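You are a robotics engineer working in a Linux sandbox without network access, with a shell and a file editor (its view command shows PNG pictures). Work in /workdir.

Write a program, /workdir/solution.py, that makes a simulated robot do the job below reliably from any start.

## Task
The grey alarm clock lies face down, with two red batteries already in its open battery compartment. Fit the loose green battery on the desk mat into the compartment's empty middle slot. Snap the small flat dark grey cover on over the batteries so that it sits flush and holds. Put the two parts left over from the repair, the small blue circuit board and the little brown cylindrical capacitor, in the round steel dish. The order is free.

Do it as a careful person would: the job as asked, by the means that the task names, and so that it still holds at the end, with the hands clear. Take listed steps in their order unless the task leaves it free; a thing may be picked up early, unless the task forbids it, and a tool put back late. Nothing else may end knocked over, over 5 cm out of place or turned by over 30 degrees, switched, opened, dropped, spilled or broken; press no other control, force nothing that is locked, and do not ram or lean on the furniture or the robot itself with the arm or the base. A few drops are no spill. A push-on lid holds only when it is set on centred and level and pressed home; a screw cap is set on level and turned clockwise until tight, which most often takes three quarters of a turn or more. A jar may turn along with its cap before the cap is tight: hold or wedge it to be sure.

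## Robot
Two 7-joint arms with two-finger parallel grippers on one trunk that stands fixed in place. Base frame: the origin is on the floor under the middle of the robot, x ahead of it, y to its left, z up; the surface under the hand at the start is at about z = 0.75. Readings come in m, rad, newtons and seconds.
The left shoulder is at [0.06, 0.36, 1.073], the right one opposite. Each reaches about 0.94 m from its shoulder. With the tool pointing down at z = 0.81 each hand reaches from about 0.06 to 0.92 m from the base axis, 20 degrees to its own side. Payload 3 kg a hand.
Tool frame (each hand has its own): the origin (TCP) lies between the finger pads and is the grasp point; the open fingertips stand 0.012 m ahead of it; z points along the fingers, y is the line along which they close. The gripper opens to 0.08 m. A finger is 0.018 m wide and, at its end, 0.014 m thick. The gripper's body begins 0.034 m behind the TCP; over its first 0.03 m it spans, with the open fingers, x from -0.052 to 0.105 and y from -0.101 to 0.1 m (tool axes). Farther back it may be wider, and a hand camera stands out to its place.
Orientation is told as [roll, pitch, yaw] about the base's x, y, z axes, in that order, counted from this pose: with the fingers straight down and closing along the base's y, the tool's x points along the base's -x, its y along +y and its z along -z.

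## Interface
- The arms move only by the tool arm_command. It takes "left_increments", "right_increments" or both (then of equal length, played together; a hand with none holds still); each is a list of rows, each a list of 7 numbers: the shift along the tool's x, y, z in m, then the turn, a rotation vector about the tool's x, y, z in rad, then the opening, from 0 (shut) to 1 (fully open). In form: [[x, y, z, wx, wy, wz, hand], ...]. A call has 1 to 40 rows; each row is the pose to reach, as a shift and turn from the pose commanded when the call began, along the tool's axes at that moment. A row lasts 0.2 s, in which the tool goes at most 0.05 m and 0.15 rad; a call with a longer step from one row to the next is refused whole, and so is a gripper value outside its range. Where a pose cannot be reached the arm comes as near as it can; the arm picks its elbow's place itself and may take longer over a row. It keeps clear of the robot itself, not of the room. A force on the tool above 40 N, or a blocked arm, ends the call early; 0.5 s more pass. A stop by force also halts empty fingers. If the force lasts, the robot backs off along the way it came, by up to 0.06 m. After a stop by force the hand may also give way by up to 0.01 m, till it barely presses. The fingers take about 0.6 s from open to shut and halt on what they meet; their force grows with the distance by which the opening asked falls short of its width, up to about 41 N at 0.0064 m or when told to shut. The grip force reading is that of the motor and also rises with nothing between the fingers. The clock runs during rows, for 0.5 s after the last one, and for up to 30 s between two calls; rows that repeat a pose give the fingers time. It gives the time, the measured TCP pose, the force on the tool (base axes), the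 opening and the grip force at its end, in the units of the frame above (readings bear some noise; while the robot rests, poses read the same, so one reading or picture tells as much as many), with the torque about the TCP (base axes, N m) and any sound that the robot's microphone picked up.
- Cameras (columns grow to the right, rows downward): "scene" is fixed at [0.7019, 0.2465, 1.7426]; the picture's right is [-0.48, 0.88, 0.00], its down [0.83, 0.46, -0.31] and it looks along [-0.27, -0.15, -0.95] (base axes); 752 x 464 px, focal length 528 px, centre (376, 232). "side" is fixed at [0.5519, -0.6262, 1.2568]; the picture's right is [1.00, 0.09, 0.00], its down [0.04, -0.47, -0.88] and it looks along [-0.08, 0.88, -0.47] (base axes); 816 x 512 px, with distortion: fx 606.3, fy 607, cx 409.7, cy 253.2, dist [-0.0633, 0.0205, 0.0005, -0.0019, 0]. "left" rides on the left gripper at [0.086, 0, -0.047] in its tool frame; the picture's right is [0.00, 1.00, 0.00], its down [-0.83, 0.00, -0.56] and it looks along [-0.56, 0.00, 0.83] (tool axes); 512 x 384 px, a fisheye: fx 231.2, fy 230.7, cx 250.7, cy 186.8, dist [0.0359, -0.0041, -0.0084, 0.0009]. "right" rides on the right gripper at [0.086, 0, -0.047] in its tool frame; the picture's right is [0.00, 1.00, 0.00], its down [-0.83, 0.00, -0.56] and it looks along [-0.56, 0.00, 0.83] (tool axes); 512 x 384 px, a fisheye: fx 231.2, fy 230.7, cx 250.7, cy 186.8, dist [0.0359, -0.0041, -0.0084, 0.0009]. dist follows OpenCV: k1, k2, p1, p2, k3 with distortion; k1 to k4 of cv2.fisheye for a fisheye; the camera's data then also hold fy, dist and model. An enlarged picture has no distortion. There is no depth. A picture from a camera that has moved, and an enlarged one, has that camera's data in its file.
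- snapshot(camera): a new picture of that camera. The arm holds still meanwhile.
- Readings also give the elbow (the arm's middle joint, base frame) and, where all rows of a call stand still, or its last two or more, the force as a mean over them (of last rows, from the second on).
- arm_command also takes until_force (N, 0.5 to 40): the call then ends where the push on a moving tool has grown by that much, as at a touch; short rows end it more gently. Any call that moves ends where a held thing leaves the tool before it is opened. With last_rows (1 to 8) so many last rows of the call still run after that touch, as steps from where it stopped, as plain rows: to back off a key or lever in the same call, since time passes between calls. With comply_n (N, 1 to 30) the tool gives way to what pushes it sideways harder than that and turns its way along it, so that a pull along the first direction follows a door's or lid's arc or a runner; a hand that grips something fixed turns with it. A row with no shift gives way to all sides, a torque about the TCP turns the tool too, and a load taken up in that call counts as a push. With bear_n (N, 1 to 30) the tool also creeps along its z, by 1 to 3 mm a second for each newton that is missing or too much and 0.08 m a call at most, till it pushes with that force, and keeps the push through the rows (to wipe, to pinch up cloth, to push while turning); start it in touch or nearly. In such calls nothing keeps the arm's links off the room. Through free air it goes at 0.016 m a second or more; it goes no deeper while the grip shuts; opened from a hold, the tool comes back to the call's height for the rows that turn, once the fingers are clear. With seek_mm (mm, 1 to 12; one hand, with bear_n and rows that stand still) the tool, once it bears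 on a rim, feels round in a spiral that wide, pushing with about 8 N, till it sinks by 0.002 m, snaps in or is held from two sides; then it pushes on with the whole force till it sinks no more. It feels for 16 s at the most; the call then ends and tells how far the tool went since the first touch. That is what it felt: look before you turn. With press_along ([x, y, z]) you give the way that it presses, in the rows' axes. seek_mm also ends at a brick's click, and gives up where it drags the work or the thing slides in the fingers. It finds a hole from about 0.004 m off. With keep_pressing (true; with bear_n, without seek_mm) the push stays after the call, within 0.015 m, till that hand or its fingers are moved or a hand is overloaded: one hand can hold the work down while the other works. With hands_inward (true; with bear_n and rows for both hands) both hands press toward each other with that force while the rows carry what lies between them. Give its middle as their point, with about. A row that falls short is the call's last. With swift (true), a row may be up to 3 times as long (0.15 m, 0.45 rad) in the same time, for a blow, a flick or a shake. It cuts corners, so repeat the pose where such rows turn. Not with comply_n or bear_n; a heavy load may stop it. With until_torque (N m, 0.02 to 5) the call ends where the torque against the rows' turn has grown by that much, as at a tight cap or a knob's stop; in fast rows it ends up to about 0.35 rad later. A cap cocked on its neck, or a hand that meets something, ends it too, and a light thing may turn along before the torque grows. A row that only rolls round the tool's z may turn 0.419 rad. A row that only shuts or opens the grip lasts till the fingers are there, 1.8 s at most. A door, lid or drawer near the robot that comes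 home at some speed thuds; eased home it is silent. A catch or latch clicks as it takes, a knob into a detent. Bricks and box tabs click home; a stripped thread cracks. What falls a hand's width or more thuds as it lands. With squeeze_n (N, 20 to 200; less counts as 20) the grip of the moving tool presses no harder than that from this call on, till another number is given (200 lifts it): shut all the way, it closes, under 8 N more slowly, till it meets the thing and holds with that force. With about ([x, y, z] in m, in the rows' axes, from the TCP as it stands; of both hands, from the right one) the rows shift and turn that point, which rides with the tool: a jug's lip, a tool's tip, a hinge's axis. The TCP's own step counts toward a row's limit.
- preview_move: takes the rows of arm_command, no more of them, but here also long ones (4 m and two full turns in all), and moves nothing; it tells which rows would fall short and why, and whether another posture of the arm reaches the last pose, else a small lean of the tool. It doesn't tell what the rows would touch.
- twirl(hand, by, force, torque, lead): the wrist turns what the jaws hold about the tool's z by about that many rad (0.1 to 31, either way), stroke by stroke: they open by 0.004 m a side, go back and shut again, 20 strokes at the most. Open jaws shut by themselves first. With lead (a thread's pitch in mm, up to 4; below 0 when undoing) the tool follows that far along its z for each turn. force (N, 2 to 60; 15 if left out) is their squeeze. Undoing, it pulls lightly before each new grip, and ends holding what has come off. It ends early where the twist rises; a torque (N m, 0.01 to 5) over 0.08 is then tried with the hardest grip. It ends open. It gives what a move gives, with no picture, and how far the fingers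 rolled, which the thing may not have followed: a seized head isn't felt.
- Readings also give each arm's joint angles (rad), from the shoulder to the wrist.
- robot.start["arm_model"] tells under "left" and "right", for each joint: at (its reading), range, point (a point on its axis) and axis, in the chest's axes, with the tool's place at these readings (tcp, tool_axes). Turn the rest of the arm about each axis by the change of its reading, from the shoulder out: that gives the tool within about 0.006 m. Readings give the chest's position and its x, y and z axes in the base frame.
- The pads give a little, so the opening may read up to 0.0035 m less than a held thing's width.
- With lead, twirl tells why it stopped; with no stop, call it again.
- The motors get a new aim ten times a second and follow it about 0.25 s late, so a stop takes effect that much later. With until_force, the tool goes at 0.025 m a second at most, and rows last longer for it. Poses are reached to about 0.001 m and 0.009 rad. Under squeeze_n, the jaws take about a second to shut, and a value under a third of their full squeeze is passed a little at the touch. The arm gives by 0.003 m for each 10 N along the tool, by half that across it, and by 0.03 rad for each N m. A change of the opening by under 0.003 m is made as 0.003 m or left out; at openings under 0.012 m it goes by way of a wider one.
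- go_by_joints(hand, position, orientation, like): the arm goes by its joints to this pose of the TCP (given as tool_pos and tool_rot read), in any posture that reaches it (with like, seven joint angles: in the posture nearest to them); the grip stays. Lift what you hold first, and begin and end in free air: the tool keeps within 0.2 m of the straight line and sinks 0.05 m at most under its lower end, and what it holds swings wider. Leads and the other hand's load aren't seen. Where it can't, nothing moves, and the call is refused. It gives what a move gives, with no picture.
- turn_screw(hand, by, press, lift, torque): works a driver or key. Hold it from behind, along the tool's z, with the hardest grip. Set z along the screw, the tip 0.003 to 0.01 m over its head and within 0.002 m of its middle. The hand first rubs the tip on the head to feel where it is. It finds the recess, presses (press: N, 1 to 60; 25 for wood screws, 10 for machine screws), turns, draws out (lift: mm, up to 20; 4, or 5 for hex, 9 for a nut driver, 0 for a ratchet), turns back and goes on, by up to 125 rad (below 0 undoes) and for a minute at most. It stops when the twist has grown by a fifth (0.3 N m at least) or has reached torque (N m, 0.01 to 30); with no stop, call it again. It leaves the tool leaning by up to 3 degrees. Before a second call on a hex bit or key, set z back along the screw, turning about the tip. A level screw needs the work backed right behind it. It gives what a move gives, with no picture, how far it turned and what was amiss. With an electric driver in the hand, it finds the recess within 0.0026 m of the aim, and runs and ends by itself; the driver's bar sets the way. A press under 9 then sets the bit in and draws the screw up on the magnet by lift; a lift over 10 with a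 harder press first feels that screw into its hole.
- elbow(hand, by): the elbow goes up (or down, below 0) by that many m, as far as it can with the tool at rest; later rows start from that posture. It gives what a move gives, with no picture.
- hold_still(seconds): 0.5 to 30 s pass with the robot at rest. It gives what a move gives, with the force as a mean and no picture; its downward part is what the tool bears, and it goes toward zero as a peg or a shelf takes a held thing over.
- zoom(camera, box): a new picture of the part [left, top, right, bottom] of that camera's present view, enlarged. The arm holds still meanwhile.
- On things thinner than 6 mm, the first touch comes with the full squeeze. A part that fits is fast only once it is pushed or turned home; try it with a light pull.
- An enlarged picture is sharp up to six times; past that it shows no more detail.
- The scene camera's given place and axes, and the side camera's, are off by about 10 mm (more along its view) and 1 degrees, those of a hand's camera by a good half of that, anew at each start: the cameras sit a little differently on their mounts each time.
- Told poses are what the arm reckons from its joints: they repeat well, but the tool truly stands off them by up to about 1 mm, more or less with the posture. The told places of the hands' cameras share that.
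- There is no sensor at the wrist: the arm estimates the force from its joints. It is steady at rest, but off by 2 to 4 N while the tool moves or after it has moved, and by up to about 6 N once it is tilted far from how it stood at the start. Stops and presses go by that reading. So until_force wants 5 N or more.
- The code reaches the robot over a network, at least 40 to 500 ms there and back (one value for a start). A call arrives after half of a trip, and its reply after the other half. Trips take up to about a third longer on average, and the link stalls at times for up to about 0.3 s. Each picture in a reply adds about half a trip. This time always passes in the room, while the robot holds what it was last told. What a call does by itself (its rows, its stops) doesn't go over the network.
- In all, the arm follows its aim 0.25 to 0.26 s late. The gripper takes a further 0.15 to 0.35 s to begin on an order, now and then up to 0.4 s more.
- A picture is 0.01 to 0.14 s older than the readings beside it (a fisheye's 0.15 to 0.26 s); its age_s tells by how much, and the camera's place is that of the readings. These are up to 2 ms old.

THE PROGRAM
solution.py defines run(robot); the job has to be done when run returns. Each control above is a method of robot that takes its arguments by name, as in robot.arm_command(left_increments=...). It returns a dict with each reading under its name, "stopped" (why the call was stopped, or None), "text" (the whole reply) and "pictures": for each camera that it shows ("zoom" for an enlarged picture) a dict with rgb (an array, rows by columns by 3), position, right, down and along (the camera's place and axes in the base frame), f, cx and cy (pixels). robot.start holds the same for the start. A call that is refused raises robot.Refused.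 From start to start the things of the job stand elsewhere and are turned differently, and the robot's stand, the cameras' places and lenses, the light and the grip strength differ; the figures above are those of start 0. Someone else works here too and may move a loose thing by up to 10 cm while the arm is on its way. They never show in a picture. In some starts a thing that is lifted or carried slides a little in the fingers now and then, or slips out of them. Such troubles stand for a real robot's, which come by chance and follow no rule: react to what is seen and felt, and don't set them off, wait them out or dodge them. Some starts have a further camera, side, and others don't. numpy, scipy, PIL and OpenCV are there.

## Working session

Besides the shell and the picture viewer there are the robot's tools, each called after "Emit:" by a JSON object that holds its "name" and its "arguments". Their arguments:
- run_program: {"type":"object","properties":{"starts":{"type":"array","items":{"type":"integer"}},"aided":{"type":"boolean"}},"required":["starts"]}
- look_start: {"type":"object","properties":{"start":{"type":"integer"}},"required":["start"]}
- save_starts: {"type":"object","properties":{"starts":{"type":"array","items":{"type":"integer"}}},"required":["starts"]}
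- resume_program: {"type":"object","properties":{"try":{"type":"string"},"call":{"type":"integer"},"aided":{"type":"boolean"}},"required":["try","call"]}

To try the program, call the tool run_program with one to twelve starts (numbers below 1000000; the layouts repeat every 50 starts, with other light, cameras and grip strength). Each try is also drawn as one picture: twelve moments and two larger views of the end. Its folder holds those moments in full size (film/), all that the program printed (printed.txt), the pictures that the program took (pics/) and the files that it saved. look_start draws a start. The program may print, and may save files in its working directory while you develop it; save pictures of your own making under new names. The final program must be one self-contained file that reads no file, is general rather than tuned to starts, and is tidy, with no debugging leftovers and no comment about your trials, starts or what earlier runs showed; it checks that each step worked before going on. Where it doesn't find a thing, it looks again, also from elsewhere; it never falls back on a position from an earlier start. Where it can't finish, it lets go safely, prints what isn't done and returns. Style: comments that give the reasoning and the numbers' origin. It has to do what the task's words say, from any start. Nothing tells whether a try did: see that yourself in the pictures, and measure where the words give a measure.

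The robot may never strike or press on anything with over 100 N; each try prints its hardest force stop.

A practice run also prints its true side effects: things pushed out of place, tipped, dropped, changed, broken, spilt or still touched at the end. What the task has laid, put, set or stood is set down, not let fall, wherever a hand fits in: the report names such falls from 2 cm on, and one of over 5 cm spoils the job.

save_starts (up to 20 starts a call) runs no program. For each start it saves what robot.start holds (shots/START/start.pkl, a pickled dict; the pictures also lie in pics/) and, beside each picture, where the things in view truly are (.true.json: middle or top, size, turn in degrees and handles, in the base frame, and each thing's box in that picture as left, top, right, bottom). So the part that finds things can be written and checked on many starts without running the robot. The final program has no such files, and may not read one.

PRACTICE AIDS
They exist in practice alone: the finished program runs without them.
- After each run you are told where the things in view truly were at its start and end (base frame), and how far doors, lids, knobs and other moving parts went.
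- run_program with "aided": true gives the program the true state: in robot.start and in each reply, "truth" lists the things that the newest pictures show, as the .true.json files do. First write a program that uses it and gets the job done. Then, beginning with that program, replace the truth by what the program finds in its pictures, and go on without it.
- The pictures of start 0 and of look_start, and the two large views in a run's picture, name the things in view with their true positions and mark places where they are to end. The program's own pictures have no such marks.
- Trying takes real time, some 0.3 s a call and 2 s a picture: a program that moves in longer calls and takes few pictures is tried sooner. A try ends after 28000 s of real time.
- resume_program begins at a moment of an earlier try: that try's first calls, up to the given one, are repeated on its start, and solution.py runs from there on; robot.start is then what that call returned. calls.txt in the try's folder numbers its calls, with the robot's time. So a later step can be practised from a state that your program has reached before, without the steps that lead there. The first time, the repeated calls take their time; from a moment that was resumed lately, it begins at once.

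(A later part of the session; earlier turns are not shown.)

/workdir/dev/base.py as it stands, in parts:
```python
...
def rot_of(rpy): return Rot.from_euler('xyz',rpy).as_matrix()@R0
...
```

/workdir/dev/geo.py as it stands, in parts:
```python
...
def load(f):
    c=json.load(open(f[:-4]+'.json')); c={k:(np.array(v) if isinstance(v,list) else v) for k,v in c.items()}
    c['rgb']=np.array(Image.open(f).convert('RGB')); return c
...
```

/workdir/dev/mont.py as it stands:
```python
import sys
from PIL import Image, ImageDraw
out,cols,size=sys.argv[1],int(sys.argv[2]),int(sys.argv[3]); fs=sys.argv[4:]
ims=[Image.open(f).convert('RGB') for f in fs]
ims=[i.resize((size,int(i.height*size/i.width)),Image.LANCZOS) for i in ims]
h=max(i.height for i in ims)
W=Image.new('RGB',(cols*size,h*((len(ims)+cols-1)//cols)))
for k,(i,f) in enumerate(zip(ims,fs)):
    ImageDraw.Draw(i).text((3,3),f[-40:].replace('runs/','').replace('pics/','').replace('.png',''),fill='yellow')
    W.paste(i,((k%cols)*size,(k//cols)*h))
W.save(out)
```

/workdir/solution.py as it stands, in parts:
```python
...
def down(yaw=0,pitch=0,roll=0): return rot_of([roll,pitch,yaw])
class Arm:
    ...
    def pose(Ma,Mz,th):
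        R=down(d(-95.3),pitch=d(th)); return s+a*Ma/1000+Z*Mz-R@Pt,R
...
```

```bash
cd /workdir; df -h . | tail -1; python - <<'E'
import pickle,numpy as np,sys,json,glob
sys.path.insert(0,'dev'); from base import *
np.set_printoptions(suppress=True,precision=4,linewidth=200)
P=[]
for s in range(50):
    st=pickle.load(open(f'shots/{s}/start.pkl','rb'))
    for n in('left','right'):
        c=st['pictures'][n]; R=rot_of(st[n+'_tool_rot']); p=np.array(st[n+'_tool_pos'])
        P.append(list(R.T@(c['position']-p))+list(R.T@c['along'])+list(R.T@c['right'])+[c['f'],c['cx'],c['cy'],*c['rgb'].shape[:2]])
P=np.array(P); print(P.min(0));print(P.max(0))
for s in range(50):
    T={}
    for f in glob.glob(f'shots/{s}/pics/*.true.json'):
        for t in json.load(open(f))['things']:
            if 'centre' in t and t['centre'][2]<0.78: T[t['name']]=t
    g=lambda n: np.array(T[n]['centre'][:2]) if n in T else np.full(2,np.nan)
    b,c,p,dd=g('small battery'),g('capacitor'),g('salvaged circuit board'),g('steel parts dish')
    print(s,'reachL %.3f'%np.linalg.norm(b-[0.06,0.36]),'dishR %.3f'%np.linalg.norm(dd-[0.06,-0.36]),'bc %.0f bp %.0f cp %.0f'%(1000*np.linalg.norm(b-c),1000*np.linalg.norm(b-p),1000*np.linalg.norm(c-p)), 'dish', np.round([1000*(np.linalg.norm(x-dd)-0.075) for x in (b,c,p)]))
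E
```

```text
/dev/vda        252G  1.9G   80G   3% /
[  0.0824  -0.0007  -0.049   -0.564   -0.003    0.8257  -0.0033   1.      -0.0022 231.2    250.7    186.8    384.     512.    ]
[  0.0864   0.0007  -0.0435  -0.5606   0.0023   0.8281   0.0027   1.       0.0023 231.2    250.7    186.8    384.     512.    ]
0 reachL 0.539 dishR 0.717 bc 31 bp 145 cp 170 dish [155. 186. 108.]
1 reachL 0.545 dishR 0.592 bc 86 bp 149 cp 71 dish [159. 122. 160.]
2 reachL 0.663 dishR 0.719 bc 76 bp 175 cp 103 dish [75. 34. 91.]
3 reachL 0.630 dishR 0.719 bc 79 bp 75 cp 104 dish [119.  40. 128.]
4 reachL 0.746 dishR 0.640 bc 144 bp 74 cp 126 dish [ 94.  77. 139.]
5 reachL 0.639 dishR 0.641 bc 156 bp 92 cp 226 dish [173. 111. 176.]
6 reachL 0.722 dishR 0.702 bc 165 bp 146 cp 129 dish [194. 113.  49.]
7 reachL 0.569 dishR 0.661 bc 139 bp 96 cp 193 dish [142. 153.  71.]
8 reachL 0.637 dishR 0.694 bc 54 bp 222 cp 191 dish [119. 147. 153.]
9 reachL 0.540 dishR 0.626 bc 96 bp 119 cp 173 dish [132.  37. 181.]
10 reachL 0.546 dishR 0.669 bc 81 bp 214 cp 201 dish [179. 113.  89.]
11 reachL 0.651 dishR 0.672 bc 119 bp 200 cp 109 dish [ 46. 127. 155.]
12 reachL 0.562 dishR 0.637 bc 154 bp 68 cp 89 dish [181.  63. 116.]
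13 reachL 0.615 dishR 0.665 bc 114 bp 73 cp 101 dish [124. 127.  54.]
14 reachL 0.668 dishR 0.672 bc 104 bp 98 cp 167 dish [ 67. 169.  90.]
15 reachL 0.658 dishR 0.626 bc 167 bp 84 cp 83 dish [169. 124. 135.]
16 reachL 0.561 dishR 0.658 bc 71 bp 165 cp 127 dish [144.  77. 130.]
17 reachL 0.629 dishR 0.626 bc 141 bp 74 cp 149 dish [119.  67.  65.]
18 reachL 0.637 dishR 0.719 bc 71 bp 122 cp 136 dish [102.  55.  51.]
19 reachL 0.663 dishR 0.672 bc 97 bp 85 cp 178 dish [74. 88. 80.]
20 reachL 0.749 dishR 0.675 bc 178 bp 61 cp 160 dish [134. 107.  74.]
21 reachL 0.598 dishR 0.739 bc 45 bp 133 cp 178 dish [146. 152. 192.]
22 reachL 0.504 dishR 0.693 bc 113 bp 186 cp 148 dish [181.  69. 144.]
23 reachL 0.552 dishR 0.738 bc 118 bp 142 cp 76 dish [178.  66.  54.]
24 reachL 0.557 dishR 0.690 bc 152 bp 110 cp 126 dish [217.  68. 155.]
25 reachL 0.676 dishR 0.672 bc 96 bp 76 cp 70 dish [138.  90.  62.]
26 reachL 0.689 dishR 0.599 bc 224 bp 50 cp 178 dish [109.  72.  92.]
27 reachL 0.598 dishR 0.626 bc 64 bp 43 cp 72 dish [134. 149. 177.]
28 reachL 0.693 dishR 0.687 bc 196 bp 107 cp 199 dish [113.  45. 175.]
29 reachL 0.615 dishR 0.626 bc 67 bp 73 cp 135 dish [92. 96. 79.]
30 reachL 0.612 dishR 0.672 bc 59 bp 101 cp 149 dish [100.  68. 123.]
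31 reachL 0.671 dishR 0.675 bc 94 bp 146 cp 136 dish [214. 158.  83.]
32 reachL 0.647 dishR 0.683 bc 154 bp 102 cp 131 dish [181.  46. 112.]
33 reachL 0.701 dishR 0.676 bc 148 bp 57 cp 142 dish [ 82. 111. 133.]
34 reachL 0.694 dishR 0.655 bc 70 bp 114 cp 149 dish [ 36. 106.  75.]
35 reachL 0.687 dishR 0.686 bc 119 bp 119 cp 184 dish [145. 105.  89.]
36 reachL 0.707 dishR 0.662 bc 103 bp 73 cp 84 dish [143.  61.  81.]
37 reachL 0.713 dishR 0.646 bc 143 bp 79 cp 137 dish [ 89.  94. 152.]
38 reachL 0.579 dishR 0.695 bc 92 bp 124 cp 133 dish [126.  45.  85.]
39 reachL 0.680 dishR 0.717 bc 132 bp 101 cp 183 dish [157. 166.  73.]
40 reachL 0.651 dishR 0.727 bc 63 bp 136 cp 199 dish [ 92. 104. 125.]
41 reachL 0.580 dishR 0.618 bc 125 bp 60 cp 99 dish [169.  97. 110.]
42 reachL 0.571 dishR 0.677 bc 168 bp 205 cp 71 dish [217.  62.  92.]
43 reachL 0.580 dishR 0.662 bc 79 bp 68 cp 121 dish [151.  80. 159.]
44 reachL 0.600 dishR 0.662 bc 85 bp 112 cp 57 dish [151.  66.  61.]
45 reachL 0.606 dishR 0.652 bc 77 bp 129 cp 89 dish [117. 184. 179.]
46 reachL 0.612 dishR 0.630 bc 142 bp 47 cp 187 dish [168.  99. 193.]
47 reachL 0.672 dishR 0.709 bc 103 bp 118 cp 79 dish [ 89. 188. 171.]
48 reachL 0.612 dishR 0.591 bc 97 bp 106 cp 199 dish [159. 175. 143.]
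49 reachL 0.621 dishR 0.689 bc 36 bp 70 cp 67 dish [100. 135. 136.]
```

```bash
mkdir -p /workdir/src; cd /workdir; cat > src/core.py <<'E'
import cv2
import numpy as np
from scipy.optimize import least_squares
from scipy.spatial.transform import Rotation

rad = np.radians
UP = np.array([0.0, 0.0, 1.0])

# Robot, from its data sheet (metres).
TIP = 0.012                # the fingertips stand this far ahead of the TCP
FULL_OPENING = 0.08
SHOULDER = {"left": np.array([0.06, 0.36]), "right": np.array([0.06, -0.36])}
PARK = {"left": (0.45, 0.48, 1.05), "right": (0.42, -0.36, 1.05)}
MAT_Z = 0.753


def heading(angle):
    """Level unit vector at this angle from the base's x."""
    return np.array([np.cos(angle), np.sin(angle), 0.0])


def wrap(angle, about=0.0, period=2 * np.pi):
    """The angle that is equal modulo period and lies nearest to about."""
    return about + (angle - about + period / 2) % period - period / 2


def at_height(point, z):
    return np.array([point[0], point[1], z])


def tool_axes(yaw, pitch=0.0, roll=0.0):
    """The tool's axes as columns; with all angles zero the fingers point straight down."""
    return Rotation.from_euler("xyz", [roll, pitch, yaw]).as_matrix() @ np.diag([-1.0, 1.0, -1.0])


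class View:
    """An enlarged (hence undistorted) picture with the pose of its camera."""

    def __init__(self, rgb, position, axes, f, centre):
        self.rgb, self.position, self.axes, self.f, self.centre = rgb, position, axes, f, centre

    @classmethod
    def of(cls, picture):
        axes = np.stack([picture[k] for k in ("right", "down", "along")], axis=1)
        return cls(picture["rgb"], np.array(picture["position"]), Rotation.from_matrix(axes).as_matrix(),
                   picture["f"], np.array([picture["cx"], picture["cy"]]))

    def corrected(self, error):
        """The same picture, its camera shifted by error[:3] and turned by error[3:] in its own axes."""
        turn = Rotation.from_rotvec(error[3:]).as_matrix()
        return View(self.rgb, self.position + self.axes @ error[:3], self.axes @ turn, self.f, self.centre)

    def project(self, points):
        local = (points - self.position) @ self.axes
        return self.centre + self.f * local[..., :2] / np.maximum(local[..., 2:], 1e-6)

    def on_plane(self, pixels, z):
        """Where the rays of these pixels meet the level plane at height z."""
        flat = (np.asarray(pixels, float) - self.centre) / self.f
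        rays = flat @ self.axes[:, :2].T + self.axes[:, 2]
        return self.position + rays * (z - self.position[2]) / rays[..., 2:]


class Plan:
    """A view redrawn to scale as from straight above, true for what lies at the centre's height.

    Columns run along the heading yaw and rows a quarter turn anticlockwise from it, so that angles
    in the plan are angles in the base frame less yaw.
    """

    def __init__(self, view, centre, reach, scale, yaw=0.0):
        self.centre, self.scale, self.yaw = np.array(centre, float), scale, yaw
        size = 2 * round(reach / scale) + 1
        self.middle = (size - 1) / 2
        grid = np.stack(np.meshgrid(np.arange(size), np.arange(size)), axis=-1)
        source = view.project(self.point(grid)).astype(np.float32)
        self.seen = ((source > 1) & (source < np.array(view.rgb.shape[1::-1]) - 2)).all(axis=-1)
        self.rgb = cv2.remap(view.rgb, source[..., 0], source[..., 1], cv2.INTER_LINEAR)

    def point(self, pixels):
        offset = (np.asarray(pixels, float) - self.middle) * self.scale
        return self.centre + offset @ np.array([heading(self.yaw), heading(self.yaw + np.pi / 2)])


def mount_error(views, centre):
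    """How a hand camera truly sits, from views of one patch of the mat.

    The told pose is off by several millimetres, more than the slot allows. The mat's print is flat,
    so with the right correction every feature of it falls on the same spot from every view.
    """
    sift, found = cv2.SIFT_create(1200), []
    for view in views:
        plan = Plan(view, centre, 0.11, 0.0004)
        inside = cv2.erode(plan.seen.astype(np.uint8), np.ones((15, 15)))
        keys, marks = sift.detectAndCompute(cv2.cvtColor(plan.rgb, cv2.COLOR_RGB2GRAY), inside)
        found.append((plan.point(np.reshape([k.pt for k in keys], (-1, 2))), marks))
    pairs = []
    for i, (spots, marks) in enumerate(found):
        for j, (other_spots, other_marks) in enumerate(found[:i]):
            if min(len(spots), len(other_spots)) < 12:
                continue
            near = np.linalg.norm(spots[:, None] - other_spots, axis=2) < 0.04
            best = cv2.BFMatcher().knnMatch(marks, other_marks, 2, near.astype(np.uint8))
            good = [m[0] for m in best if len(m) == 2 and m[0].distance < 0.7 * m[1].distance]
            if len(good) < 12:
                continue
            a, b = spots[[m.queryIdx for m in good]], other_spots[[m.trainIdx for m in good]]
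            flat = cv2.findHomography(a[:, :2], b[:, :2], cv2.RANSAC, 0.0004)[1].ravel() > 0
            if flat.sum() >= 12:
                keep = np.flatnonzero(flat)[::1 + flat.sum() // 60]
                pairs.append((i, j, views[i].project(a[keep]), views[j].project(b[keep])))
    if len(pairs) < 2 * len(views) - 3:
        return None

    # Unknowns, each in units of its expected size: the mount (6 mm, 0.6 degrees), the mat's height
    # (3 mm), and for each view what the arm's own reckoning is off by (0.3 mm, 1 mrad).
    unit = np.r_[[0.006] * 3, [0.01] * 3, 0.003, ([3e-4] * 3 + [1e-3] * 3) * len(views)]

    def misfit(unknowns):
        x = unknowns * unit
        true = [v.corrected(x[:6]).corrected(e) for v, e in zip(views, x[7:].reshape(-1, 6))]
        gaps = [true[j].project(true[i].on_plane(a, MAT_Z + x[6])) - b for i, j, a, b in pairs]
        return np.r_[np.concatenate(gaps).ravel() / 0.5, unknowns]

    fit = least_squares(misfit, np.zeros(len(unit)), loss="soft_l1", f_scale=1.5, max_nfev=40)
    return (fit.x * unit)[:7]


class Hand:
    """One arm: moves given as poses in the base frame, and looks with its camera."""

    def __init__(self, robot, side):
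        self.robot, self.side, self.reply = robot, side, robot.start
        self.pose = np.zeros(6)    # as commanded: position, yaw (not wrapped), pitch, roll
        self.pose = self.measured()
        self.opening = self.width
        self.lens = robot.start["pictures"][side]
        camera = View.of(self.lens)
        self.mount = self.axes.T @ (camera.position - self.pos), self.axes.T @ camera.axes
        self.error = np.zeros(6)

    pos = property(lambda self: self.pose[:3].copy())
    yaw = property(lambda self: self.pose[3])
    axes = property(lambda self: tool_axes(*self.pose[3:]))
    width = property(lambda self: self.reply[self.side + "_width"])
    force = property(lambda self: np.array(self.reply[self.side + "_ft_force"]))

    def measured(self):
        roll, pitch, yaw = self.reply[self.side + "_tool_rot"]
        return np.r_[self.reply[self.side + "_tool_pos"], wrap(yaw, self.yaw), pitch, roll]

    def bearing(self, point):
        offset = point[:2] - SHOULDER[self.side]
        return np.arctan2(offset[1], offset[0])

    def easy_yaw(self, point):
        """The middle of the wrist's range, which spans 164 degrees to either side of it."""
        return self.bearing(point) + rad(-45 if self.side == "left" else 45)

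    def follow(self, goal, opening=None, step=0.04, hold=0, **options):
        """Go straight from the commanded pose to goal; False if a force or a slip ended the move."""
        if opening is not None:
            self.opening = opening
        way = goal - self.pose
        count = int(max(1, np.ceil(np.linalg.norm(way[:3]) / step), np.ceil(np.abs(way[3:]).sum() / 0.14)))
        poses = [self.pose + way * min(1, k / count) for k in range(1, count + hold + 1)]
        for first in range(0, len(poses), 20):    # 20 rows turn by under half a turn
            part, axes = poses[first:first + 20], self.axes
            rows = [np.r_[axes.T @ (p[:3] - self.pos),
                          Rotation.from_matrix(axes.T @ tool_axes(*p[3:])).as_rotvec(),
                          min(1.0, self.opening / FULL_OPENING)].tolist() for p in part]
            self.reply = self.robot.arm_command(**{self.side + "_increments": rows}, **options)
            self.pose = part[-1]
            if self.reply["stopped"]:
                self.pose = self.measured()
                return False
        return True

    def move(self, pos, yaw=None, pitch=0.0, roll=0.0, **options):
        """A move through free air. It starts from the measured pose, so errors do not add up."""
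        goal = np.r_[pos, self.yaw if yaw is None else yaw, pitch, roll]
        self.pose = self.measured()
        return self.follow(goal, **options)

    def picture(self, point, radius):
        """An enlarged picture of all within radius of the point."""
        camera = View(None, self.pos + self.axes @ self.mount[0], self.axes @ self.mount[1], 0, 0)
        camera = camera.corrected(self.error)
        local = (point - camera.position) @ camera.axes
        off_axis = np.hypot(*local[:2])
        middle = (np.array([self.lens["cx"], self.lens["cy"]])
                  + self.lens["f"] * np.arctan2(off_axis, local[2]) * local[:2] / max(off_axis, 1e-9))
        half = self.lens["f"] * np.arctan2(radius, np.linalg.norm(local))
        middle = np.clip(middle, half + 1, np.array(self.lens["rgb"].shape[1::-1]) - half - 1)
        self.reply = self.robot.zoom(camera=self.side, box=np.r_[middle - half, middle + half].tolist())
        return View.of(self.reply["pictures"]["zoom"]).corrected(self.error)

    def look(self, point, distance, radius, yaw, pitch=rad(16), **options):
        """Bring the camera over the point and take a picture.

        The point lies 18 degrees off the lens's axis, on the side away from the fingers, which leaves
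        them out of the picture; a pitch of 16 degrees then looks straight down on it.
        """
        sight = self.mount[1] @ [0, -np.sin(rad(18)), np.cos(rad(18))]
        self.move(point - tool_axes(yaw, pitch) @ (self.mount[0] + distance * sight), yaw, pitch, hold=1, **options)
        return self.picture(point, radius)

    def calibration_views(self, spot):
        # Half a turn in all shows the sideways error; other tilts and distances show the rest.
        stations = ((-90, 16, 0.15, (0.02, 0)), (-45, -12, 0.17, (0, 0)), (0, 16, 0.15, (-0.02, 0.02)),
                    (0, 30, 0.27, (0, 0)), (45, -12, 0.17, (0, 0)), (90, 16, 0.15, (0, -0.02)))
        middle = (2 * self.bearing(spot) + self.easy_yaw(spot)) / 3
        return [self.look(spot + [*shift, 0], distance, 0.085, middle + rad(turn), rad(pitch))
                for turn, pitch, distance, shift in stations]
E
cat > dev/collect.py <<'E'
import pickle
def run(robot):
    L,R=Hand(robot,'left'),Hand(robot,'right'); D=[]; T={}
    def merge(r):
        for t in r.get('truth',[]):
            n=t['name']
            if n=='small battery' and t['centre'][2]>0.77: continue
            T[n]=t
    merge(robot.start)
    def keep(tag,h,v):
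        merge(h.reply); D.append((tag,h.side,dict(vars(v))))
    R.move(PARK['right'],0)
    for y in (0.45,0.15): keep('survey',L,L.look(np.array([0.58,y,MAT_Z]),0.38,0.21,0))
    L.move(PARK['left'],0)
    keep('survey',R,R.look(np.array([0.58,-0.13,MAT_Z]),0.38,0.21,0))
    P=lambda n:np.array(T[n].get('centre',T[n].get('top')))
    spot=at_height(np.mean([P(n) for n in('small battery','capacitor','salvaged circuit board')],0),MAT_Z)
    for v in R.calibration_views(spot): keep('cal',R,v)
    for n in('capacitor','salvaged circuit board','small battery'):
        keep(n,R,R.look(P(n),0.15,0.06,wrap(rad(T[n]['yaw']),R.easy_yaw(P(n)),np.pi)))
    keep('dish',R,R.look(P('steel parts dish'),0.25,0.115,rad(20)))
    R.move(R.pos+0.05*UP); R.move(PARK['right'],0)
    for v in L.calibration_views(spot): keep('cal',L,v)
    n='small battery'; keep(n,L,L.look(P(n),0.15,0.06,wrap(rad(T[n]['yaw']),L.easy_yaw(P(n)),np.pi)))
    s=at_height(P('centre clock battery slot'),0.792)
    L.move(at_height(L.pos,0.88))
    for y in(-95,-5,85): keep('slot',L,L.look(s,0.13,0.045,rad(y)))
    c=at_height(s+[-0.003,0.195,0],0.755)
    keep('cover',L,L.look(c,0.15,0.06,rad(-90)))
    keep('cover2',L,L.look(c,0.15,0.06,rad(-90),rad(-15)))
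    keep('cover3',L,L.look(c,0.15,0.06,rad(0),rad(-15)))
    pickle.dump((D,T),open('data.pkl','wb'))
    print(L.reply['t'])
E
cat src/core.py dev/collect.py > solution.py
```

```text
(no output)
```

Emit:
{"name": "run_program", "arguments": {"starts": [1,2], "aided": true}}

```text
start 1: the program crashed; ended at 5 s after 3 calls; force stops 0; side effects: none; picture: runs/018_start1/film.png
truly, at the start (base frame, m): small battery middle [0.416, -0.053, 0.758], turned 10.0 degrees; centre clock battery slot top [0.553, 0.175, 0.779], turned -95.0 degrees; alarm clock middle [0.555, 0.196, 0.772], turned -95.0 degrees; salvaged circuit board middle [0.387, -0.199, 0.757], turned 105.0 degrees; steel parts dish middle [0.62, -0.168, 0.774], turned 6.0 degrees; capacitor middle [0.425, -0.139, 0.759], turned 40.0 degrees; monitor power button middle [0.87, -0.077, 0.963], slid to -0.0 (shut 0.0, open 0.002); test lead plug middle [0.436, 0.24, 0.787], turned -5.0 degrees; test lead plug middle [0.435, 0.226, 0.787], turned -5.0 degrees; plastic jug middle [0.584, -0.413, 0.818], turned -10.0 degrees; range dial middle [0.431, 0.275, 0.783], turned to 135.0 degrees (shut 0.0, open 270.0); keypad plus key middle [0.656, -0.014, 0.782], slid to -0.0 (shut 0.0, open 0.004); keypad minus key middle [0.684, -0.015, 0.782], slid to -0.0 (shut 0.0, open 0.004); keypad enter key middle [0.618, -0.013, 0.782], slid to -0.0 (shut 0.0, open 0.004); multimeter middle [0.431, 0.279, 0.766], turned -5.0 degrees; ribbon cable middle [0.517, 0.196, 0.777], its own corners [[0.514, 0.204, 0.762], [0.514, 0.187, 0.762], [0.527, 0.187, 0.788], [0.528, 0.204, 0.788]], 53% lying open
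truly, at the end (base frame, m): small battery middle [0.416, -0.053, 0.758], turned 10.0 degrees; centre clock battery slot top [0.553, 0.175, 0.779], turned -95.0 degrees; alarm clock middle [0.555, 0.196, 0.772], turned -95.0 degrees; salvaged circuit board middle [0.387, -0.199, 0.757], turned 105.0 degrees; steel parts dish middle [0.62, -0.168, 0.774], turned 6.0 degrees; capacitor middle [0.425, -0.139, 0.759], turned 40.0 degrees; lower lamp arm middle [0.758, 0.642, 1.04], turned to 0.0 degrees (shut -2.0, open 35.0); ctrl key middle [0.621, 0.394, 0.782], slid to -0.0 (shut 0.0, open 0.004); caps key middle [0.659, 0.388, 0.782], slid to -0.0 (shut 0.0, open 0.004); shift key middle [0.64, 0.384, 0.782], slid to -0.0 (shut 0.0, open 0.004); tab key middle [0.678, 0.39, 0.782], slid to -0.0 (shut 0.0, open 0.004); grave key middle [0.697, 0.394, 0.782], slid to -0.0 (shut 0.0, open 0.004); sys key middle [0.62, 0.37, 0.782], slid to -0.0 (shut 0.0, open 0.004); a key middle [0.658, 0.362, 0.782], slid to -0.0 (shut 0.0, open 0.004); q key middle [0.677, 0.366, 0.782], slid to -0.0 (shut 0.0, open 0.004); one key middle [0.697, 0.375, 0.782], slid to -0.0 (shut 0.0, open 0.004)
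truly, parts that move: monitor power button slides from 0 (shut) to 2 (open) mm: -0 at the start, -0 to -0 on the way, -0 at the end; range dial turns from 0 (shut) to 270 (open) degrees: 135 at the start, 135 to 135 on the way, 135 at the end; keypad plus key slides from 0 (shut) to 4 (open) mm: -0 at the start, -0 to -0 on the way, -0 at the end; keypad minus key slides from 0 (shut) to 4 (open) mm: -0 at the start, -0 to -0 on the way, -0 at the end; keypad enter key slides from 0 (shut) to 4 (open) mm: -0 at the start, -0 to -0 on the way, -0 at the end; centre battery spring slides from 0 (shut) to 3 (open) mm: -0 at the start, -0 to -0 on the way, -0 at the end; lower lamp arm turns from -2 (shut) to 35 (open) degrees: 0 at the start, 0 to 0 on the way, 0 at the end; ctrl key slides from 0 (shut) to 4 (open) mm: -0 at the start, -0 to -0 on the way, -0 at the end
Traceback (most recent call last):
  File "solution.py", line 227, in run
    for y in (0.45,0.15): keep('survey',L,L.look(np.array([0.58,y,MAT_Z]),0.38,0.21,0))
                                          ~~~~~~^^^^^^^^^^^^^^^^^^^^^^^^^^^^^^^^^^^^^^
  File "solution.py", line 205, in look
    self.move(point - tool_axes(yaw, pitch) @ (self.mount[0] + distance * sight), yaw, pitch, hold=1, **options)
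    ~~~~~~~~~^^^^^^^^^^^^^^^^^^^^^^^^^^^^^^^^^^^^^^^^^^^^^^^^^^^^^^^^^^^^^^^^^^^^^^^^^^^^^^^^^^^^^^^^^^^^^^^^^^^
  File "solution.py", line 182, in move
    self.pose = self.measured()
                ~~~~~~~~~~~~~^^
  File "solution.py", line 149, in measured
    roll, pitch, yaw = self.reply[self.side + "_tool_rot"]
                       ~~~~~~~~~~^^^^^^^^^^^^^^^^^^^^^^^^^
KeyError: 'left_tool_rot'

start 2: the program crashed; ended at 4 s after 3 calls; force stops 0; side effects: none; picture: runs/018_start2/film.png
truly, at the start (base frame, m): small battery middle [0.606, -0.016, 0.758], turned -75.0 degrees; centre clock battery slot top [0.653, 0.225, 0.779], turned -95.0 degrees; alarm clock middle [0.655, 0.246, 0.772], turned -95.0 degrees; salvaged circuit board middle [0.591, -0.19, 0.757], turned -101.0 degrees; steel parts dish middle [0.73, -0.1, 0.774], turned -90.0 degrees; capacitor middle [0.621, -0.091, 0.759], turned 53.0 degrees; small battery middle [0.641, 0.227, 0.785], turned -92.0 degrees; test lead plug middle [0.536, 0.29, 0.787], turned -5.0 degrees; test lead plug middle [0.535, 0.276, 0.787], turned -5.0 degrees; ribbon cable middle [0.617, 0.246, 0.777], its own corners [[0.614, 0.254, 0.762], [0.614, 0.237, 0.762], [0.627, 0.237, 0.788], [0.628, 0.254, 0.788]], 53% lying open; small battery middle [0.664, 0.224, 0.785], turned -92.0 degrees; range dial middle [0.531, 0.325, 0.783], turned to 135.0 degrees (shut 0.0, open 270.0); second alt key middle [0.715, 0.254, 0.782], slid to -0.0 (shut 0.0, open 0.004); space key middle [0.717, 0.325, 0.782], slid to -0.0 (shut 0.0, open 0.004); ribbon end tab middle [0.612, 0.245, 0.762], turned -90.0 degrees; fn key middle [0.714, 0.23, 0.782], slid to -0.0 (shut 0.0, open 0.004)
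truly, at the end (base frame, m): small battery middle [0.606, -0.016, 0.758], turned -75.0 degrees; centre clock battery slot top [0.653, 0.225, 0.779], turned -95.0 degrees; alarm clock middle [0.655, 0.246, 0.772], turned -95.0 degrees; salvaged circuit board middle [0.591, -0.19, 0.757], turned -101.0 degrees; steel parts dish middle [0.73, -0.1, 0.774], turned -90.0 degrees; capacitor middle [0.621, -0.091, 0.759], turned 53.0 degrees; ctrl key middle [0.721, 0.444, 0.782], slid to -0.0 (shut 0.0, open 0.004); sys key middle [0.72, 0.42, 0.782], slid to -0.0 (shut 0.0, open 0.004); alt key middle [0.719, 0.397, 0.782], slid to -0.0 (shut 0.0, open 0.004); shift key middle [0.74, 0.434, 0.782], slid to -0.0 (shut 0.0, open 0.004); z key middle [0.739, 0.403, 0.782], slid to -0.0 (shut 0.0, open 0.004); caps key middle [0.759, 0.438, 0.782], slid to -0.0 (shut 0.0, open 0.004); x key middle [0.738, 0.384, 0.782], slid to -0.0 (shut 0.0, open 0.004); a key middle [0.758, 0.412, 0.782], slid to -0.0 (shut 0.0, open 0.004); s key middle [0.757, 0.393, 0.782], slid to -0.0 (shut 0.0, open 0.004); c key middle [0.738, 0.365, 0.782], slid to -0.0 (shut 0.0, open 0.004)
truly, parts that move: range dial turns from 0 (shut) to 270 (open) degrees: 135 at the start, 135 to 135 on the way, 135 at the end; second alt key slides from 0 (shut) to 4 (open) mm: -0 at the start, -0 to -0 on the way, -0 at the end; space key slides from 0 (shut) to 4 (open) mm: -0 at the start, -0 to -0 on the way, -0 at the end; fn key slides from 0 (shut) to 4 (open) mm: -0 at the start, -0 to -0 on the way, -0 at the end; ctrl key slides from 0 (shut) to 4 (open) mm: -0 at the start, -0 to -0 on the way, -0 at the end; sys key slides from 0 (shut) to 4 (open) mm: -0 at the start, -0 to -0 on the way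, -0 at the end; alt key slides from 0 (shut) to 4 (open) mm: -0 at the start, -0 to -0 on the way, -0 at the end; shift key slides from 0 (shut) to 4 (open) mm: -0 at the start, -0 to -0 on the way, -0 at the end
Traceback (most recent call last):
  File "solution.py", line 227, in run
    for y in (0.45,0.15): keep('survey',L,L.look(np.array([0.58,y,MAT_Z]),0.38,0.21,0))
                                          ~~~~~~^^^^^^^^^^^^^^^^^^^^^^^^^^^^^^^^^^^^^^
  File "solution.py", line 205, in look
    self.move(point - tool_axes(yaw, pitch) @ (self.mount[0] + distance * sight), yaw, pitch, hold=1, **options)
    ~~~~~~~~~^^^^^^^^^^^^^^^^^^^^^^^^^^^^^^^^^^^^^^^^^^^^^^^^^^^^^^^^^^^^^^^^^^^^^^^^^^^^^^^^^^^^^^^^^^^^^^^^^^^
  File "solution.py", line 182, in move
    self.pose = self.measured()
                ~~~~~~~~~~~~~^^
  File "solution.py", line 149, in measured
    roll, pitch, yaw = self.reply[self.side + "_tool_rot"]
                       ~~~~~~~~~~^^^^^^^^^^^^^^^^^^^^^^^^^
KeyError: 'left_tool_rot'
```

```bash
cd /workdir; ls runs/018* runs/019*; python dev/mont.py tmp/a.png 6 270 $(ls runs/018_start1/pics/*zoom.png)
```

```text
runs/018_start1:
calls.txt
film
film.png
pics
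printed.txt
solution.py

runs/018_start2:
calls.txt
film
film.png
pics
printed.txt
solution.pyls: cannot access 'runs/019*': No such file or directory
```

View /workdir/tmp/a.png

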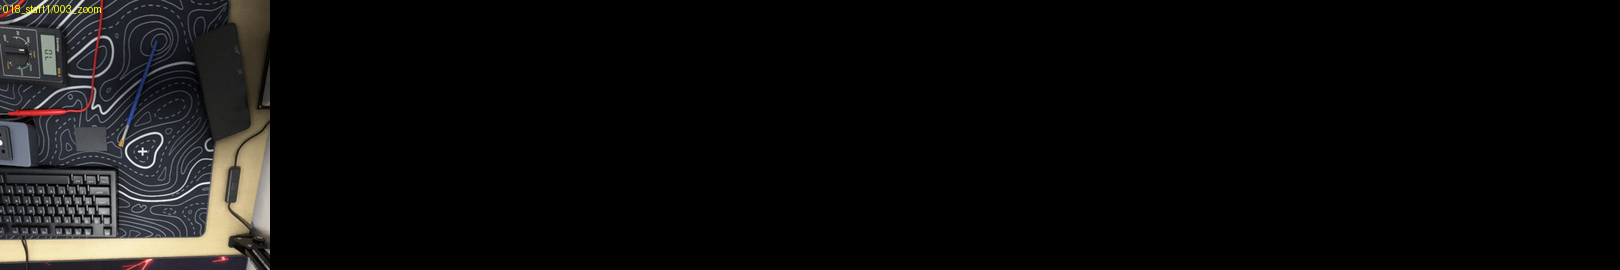

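```bash
cd /workdir; python - <<'E'
s=open('src/core.py').read()
s=s.replace('''        self.reply = self.robot.zoom(camera=self.side, box=np.r_[middle - half, middle + half].tolist())
        return View.of(self.reply["pictures"]["zoom"]).corrected(self.error)''','''        reply = self.robot.zoom(camera=self.side, box=np.r_[middle - half, middle + half].tolist())
        return View.of(reply["pictures"]["zoom"]).corrected(self.error)''')
open('src/core.py','w').write(s)
s=open('dev/collect.py').read()
s=s.replace("    L,R=Hand(robot,'left'),Hand(robot,'right'); D=[]; T={}\n","""    D=[]; T={}
    class Px:
        start=robot.start
        def __getattr__(s,k):
            def f(**kw):
                r=getattr(robot,k)(**kw); merge(r); return r
            return f
    L,R=Hand(Px(),'left'),Hand(Px(),'right')
""").replace("merge(h.reply); D.append((tag,h.side,dict(vars(v))))","D.append((tag,h.side,dict(vars(v)),dict(T)))").replace("def keep(tag,h,v):\n","def keep(tag,h,v):\n")
open('dev/collect.py','w').write(s)
E
cat src/core.py dev/collect.py > solution.py
```

```text
(no output)
```

Emit:
{"name": "run_program", "arguments": {"starts": [1,2], "aided": true}}

```text
start 1: the program ran to its end; ended at 96 s after 60 calls; force stops 0; side effects: none; picture: runs/019_start1/film.png
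truly, at the start (base frame, m): small battery middle [0.416, -0.053, 0.758], turned 10.0 degrees; centre clock battery slot top [0.553, 0.175, 0.779], turned -95.0 degrees; alarm clock middle [0.555, 0.196, 0.772], turned -95.0 degrees; salvaged circuit board middle [0.387, -0.199, 0.757], turned 105.0 degrees; steel parts dish middle [0.62, -0.168, 0.774], turned 6.0 degrees; capacitor middle [0.425, -0.139, 0.759], turned 40.0 degrees; monitor power button middle [0.87, -0.077, 0.963], slid to -0.0 (shut 0.0, open 0.002); test lead plug middle [0.436, 0.24, 0.787], turned -5.0 degrees; test lead plug middle [0.435, 0.226, 0.787], turned -5.0 degrees; plastic jug middle [0.584, -0.413, 0.818], turned -10.0 degrees; range dial middle [0.431, 0.275, 0.783], turned to 135.0 degrees (shut 0.0, open 270.0); keypad plus key middle [0.656, -0.014, 0.782], slid to -0.0 (shut 0.0, open 0.004); keypad minus key middle [0.684, -0.015, 0.782], slid to -0.0 (shut 0.0, open 0.004); keypad enter key middle [0.618, -0.013, 0.782], slid to -0.0 (shut 0.0, open 0.004); multimeter middle [0.431, 0.279, 0.766], turned -5.0 degrees; ribbon cable middle [0.517, 0.196, 0.777], its own corners [[0.514, 0.204, 0.762], [0.514, 0.187, 0.762], [0.527, 0.187, 0.788], [0.528, 0.204, 0.788]], 53% lying open
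truly, at the end (base frame, m): small battery middle [0.416, -0.053, 0.758], turned 10.0 degrees; centre clock battery slot top [0.553, 0.175, 0.779], turned -95.0 degrees; alarm clock middle [0.555, 0.196, 0.772], turned -95.0 degrees; salvaged circuit board middle [0.387, -0.199, 0.757], turned 105.0 degrees; steel parts dish middle [0.62, -0.168, 0.774], turned 6.0 degrees; capacitor middle [0.425, -0.139, 0.759], turned 40.0 degrees; sys key middle [0.62, 0.37, 0.782], slid to -0.0 (shut 0.0, open 0.004); alt key middle [0.619, 0.347, 0.782], slid to -0.0 (shut 0.0, open 0.004); ctrl key middle [0.621, 0.394, 0.782], slid to -0.0 (shut 0.0, open 0.004); battery cover middle [0.55, 0.37, 0.755], turned -90.0 degrees; shift key middle [0.64, 0.384, 0.782], slid to -0.0 (shut 0.0, open 0.004); z key middle [0.639, 0.353, 0.782], slid to -0.0 (shut 0.0, open 0.004); x key middle [0.638, 0.334, 0.782], slid to -0.0 (shut 0.0, open 0.004); c key middle [0.638, 0.315, 0.782], slid to -0.0 (shut 0.0, open 0.004); a key middle [0.658, 0.362, 0.782], slid to -0.0 (shut 0.0, open 0.004); caps key middle [0.659, 0.388, 0.782], slid to -0.0 (shut 0.0, open 0.004)
truly, parts that move: monitor power button slides from 0 (shut) to 2 (open) mm: -0 at the start, -0 to -0 on the way, -0 at the end; range dial turns from 0 (shut) to 270 (open) degrees: 135 at the start, 135 to 135 on the way, 135 at the end; keypad plus key slides from 0 (shut) to 4 (open) mm: -0 at the start, -0 to -0 on the way, -0 at the end; keypad minus key slides from 0 (shut) to 4 (open) mm: -0 at the start, -0 to -0 on the way, -0 at the end; keypad enter key slides from 0 (shut) to 4 (open) mm: -0 at the start, -0 to -0 on the way, -0 at the end; centre battery spring slides from 0 (shut) to 3 (open) mm: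 -0 at the start, -0 to -0 on the way, -0 at the end; lower lamp arm turns from -2 (shut) to 35 (open) degrees: 0 at the start, 0 to 0 on the way, 0 at the end; ctrl key slides from 0 (shut) to 4 (open) mm: -0 at the start, -0 to -0 on the way, -0 at the end
96.0

start 2: the program ran to its end; ended at 96 s after 59 calls; force stops 0; side effects: none; picture: runs/019_start2/film.png
truly, at the start (base frame, m): small battery middle [0.606, -0.016, 0.758], turned -75.0 degrees; centre clock battery slot top [0.653, 0.225, 0.779], turned -95.0 degrees; alarm clock middle [0.655, 0.246, 0.772], turned -95.0 degrees; salvaged circuit board middle [0.591, -0.19, 0.757], turned -101.0 degrees; steel parts dish middle [0.73, -0.1, 0.774], turned -90.0 degrees; capacitor middle [0.621, -0.091, 0.759], turned 53.0 degrees; small battery middle [0.641, 0.227, 0.785], turned -92.0 degrees; test lead plug middle [0.536, 0.29, 0.787], turned -5.0 degrees; test lead plug middle [0.535, 0.276, 0.787], turned -5.0 degrees; ribbon cable middle [0.617, 0.246, 0.777], its own corners [[0.614, 0.254, 0.762], [0.614, 0.237, 0.762], [0.627, 0.237, 0.788], [0.628, 0.254, 0.788]], 53% lying open; small battery middle [0.664, 0.224, 0.785], turned -92.0 degrees; range dial middle [0.531, 0.325, 0.783], turned to 135.0 degrees (shut 0.0, open 270.0); second alt key middle [0.715, 0.254, 0.782], slid to -0.0 (shut 0.0, open 0.004); space key middle [0.717, 0.325, 0.782], slid to -0.0 (shut 0.0, open 0.004); ribbon end tab middle [0.612, 0.245, 0.762], turned -90.0 degrees; fn key middle [0.714, 0.23, 0.782], slid to -0.0 (shut 0.0, open 0.004)
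truly, at the end (base frame, m): small battery middle [0.606, -0.016, 0.758], turned -75.0 degrees; centre clock battery slot top [0.653, 0.225, 0.779], turned -95.0 degrees; alarm clock middle [0.655, 0.246, 0.772], turned -95.0 degrees; salvaged circuit board middle [0.591, -0.19, 0.757], turned -101.0 degrees; steel parts dish middle [0.73, -0.1, 0.774], turned -90.0 degrees; capacitor middle [0.621, -0.091, 0.759], turned 53.0 degrees; sys key middle [0.72, 0.42, 0.782], slid to -0.0 (shut 0.0, open 0.004); alt key middle [0.719, 0.397, 0.782], slid to -0.0 (shut 0.0, open 0.004); ctrl key middle [0.721, 0.444, 0.782], slid to -0.0 (shut 0.0, open 0.004); z key middle [0.739, 0.403, 0.782], slid to -0.0 (shut 0.0, open 0.004); shift key middle [0.74, 0.434, 0.782], slid to -0.0 (shut 0.0, open 0.004); battery cover middle [0.65, 0.42, 0.755], turned -90.0 degrees; x key middle [0.738, 0.384, 0.782], slid to -0.0 (shut 0.0, open 0.004); c key middle [0.738, 0.365, 0.782], slid to -0.0 (shut 0.0, open 0.004); a key middle [0.758, 0.412, 0.782], slid to -0.0 (shut 0.0, open 0.004); caps key middle [0.759, 0.438, 0.782], slid to -0.0 (shut 0.0, open 0.004)
truly, parts that move: range dial turns from 0 (shut) to 270 (open) degrees: 135 at the start, 135 to 135 on the way, 135 at the end; second alt key slides from 0 (shut) to 4 (open) mm: -0 at the start, -0 to -0 on the way, -0 at the end; space key slides from 0 (shut) to 4 (open) mm: -0 at the start, -0 to -0 on the way, -0 at the end; fn key slides from 0 (shut) to 4 (open) mm: -0 at the start, -0 to -0 on the way, -0 at the end; ctrl key slides from 0 (shut) to 4 (open) mm: -0 at the start, -0 to -0 on the way, -0 at the end; sys key slides from 0 (shut) to 4 (open) mm: -0 at the start, -0 to -0 on the way, -0 at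 the end; alt key slides from 0 (shut) to 4 (open) mm: -0 at the start, -0 to -0 on the way, -0 at the end; shift key slides from 0 (shut) to 4 (open) mm: -0 at the start, -0 to -0 on the way, -0 at the end
95.5
```

```bash
cd /workdir; ls runs/019*; python dev/mont.py tmp/a.png 6 270 $(ls runs/019_start1/pics/*zoom.png)
```

```text
runs/019_start1:
calls.txt
data.pkl
film
film.png
pics
printed.txt
solution.py

runs/019_start2:
calls.txt
data.pkl
film
film.png
pics
printed.txt
solution.py
```

View /workdir/tmp/a.png

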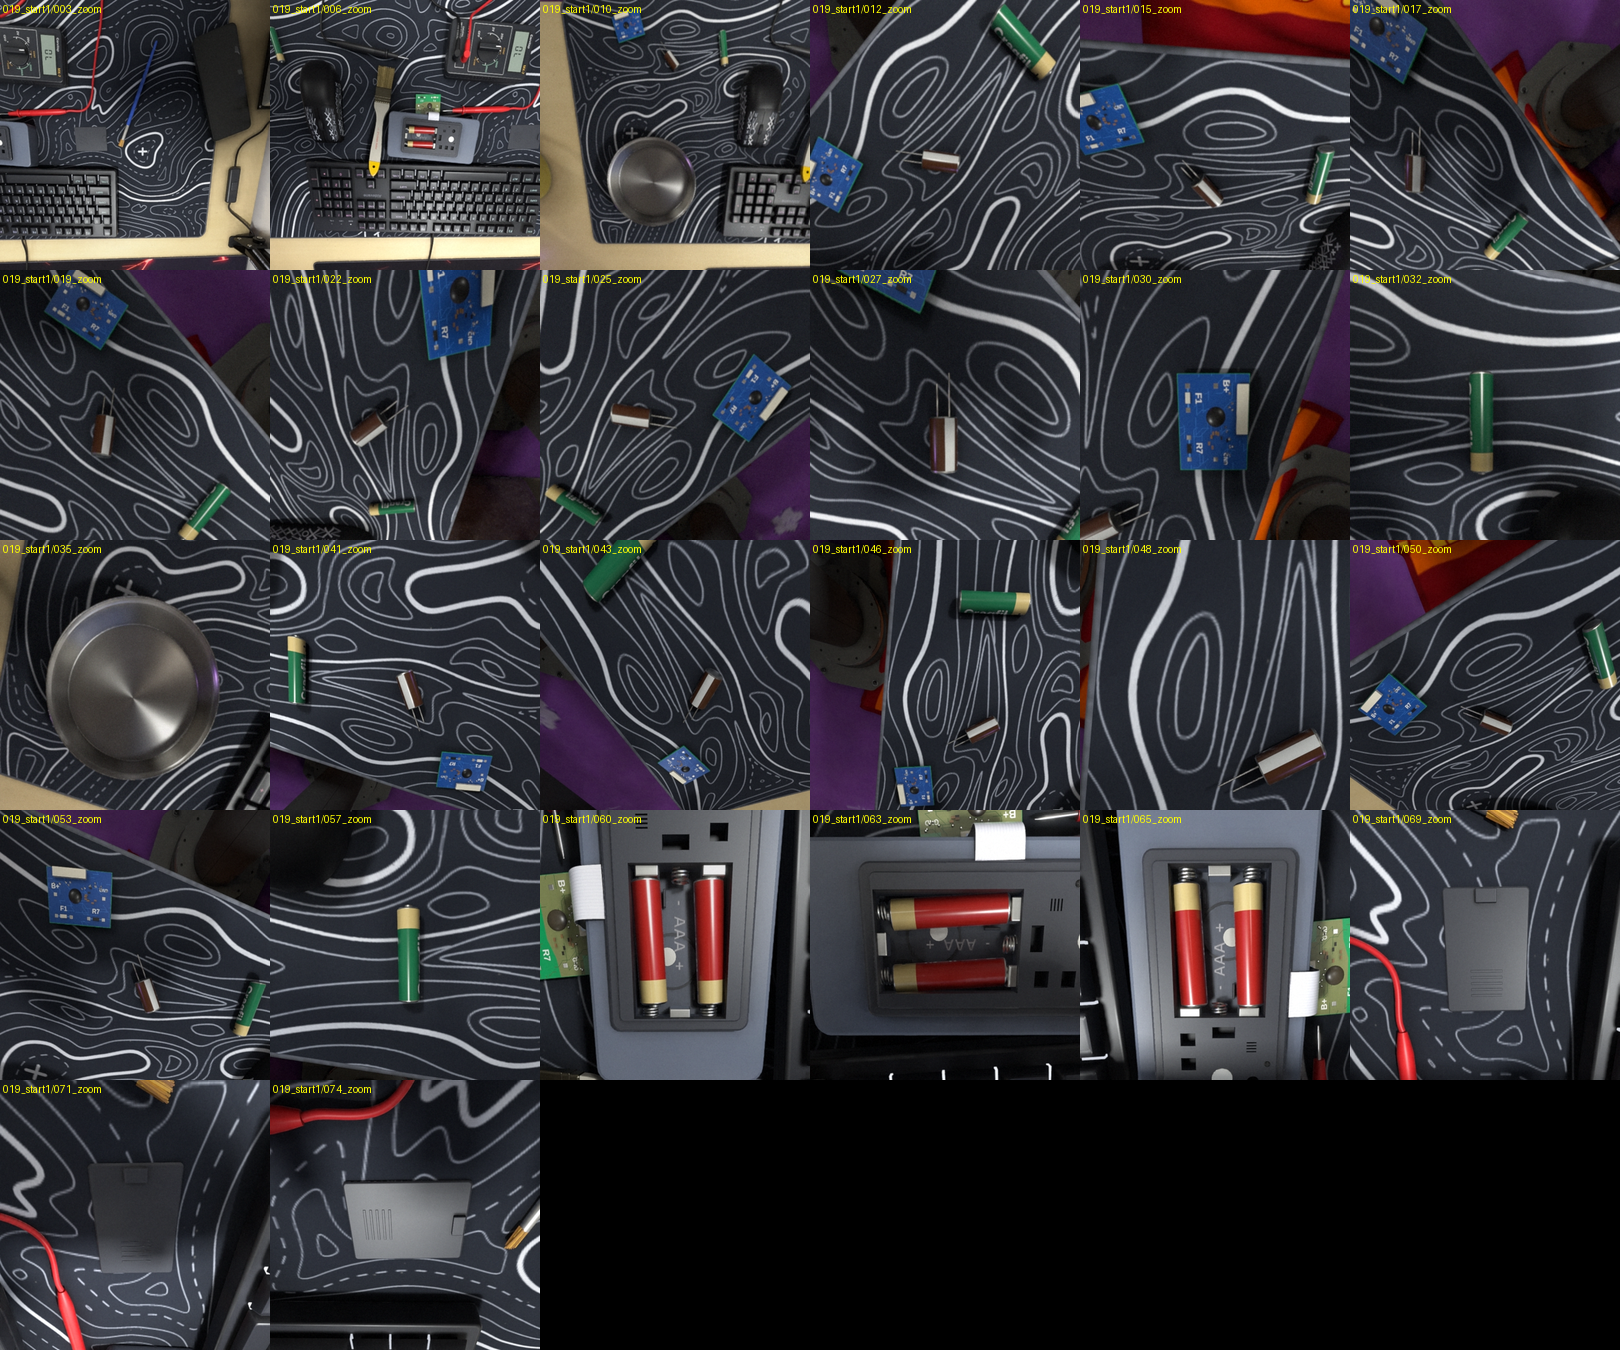

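```bash
cd /workdir; python - <<'E'
s=open('src/core.py').read()
s=s.replace('"right": (0.42, -0.36, 1.05)','"right": (0.36, -0.48, 1.08)')
open('src/core.py','w').write(s)
s=open('dev/collect.py').read()
s=s.replace("merge(r); return r","""merge(r)
                odd=[l[:250] for l in r['text'].split('\\n') if k!='zoom' and not l.startswith(('left','right','t:','chest','truth'))]
                if odd or r.get('stopped'): print(len(D),r.get('stopped'),odd)
                return r""")
open('dev/collect.py','w').write(s)
E
cat src/core.py dev/collect.py > solution.py
```

```text
(no output)
```

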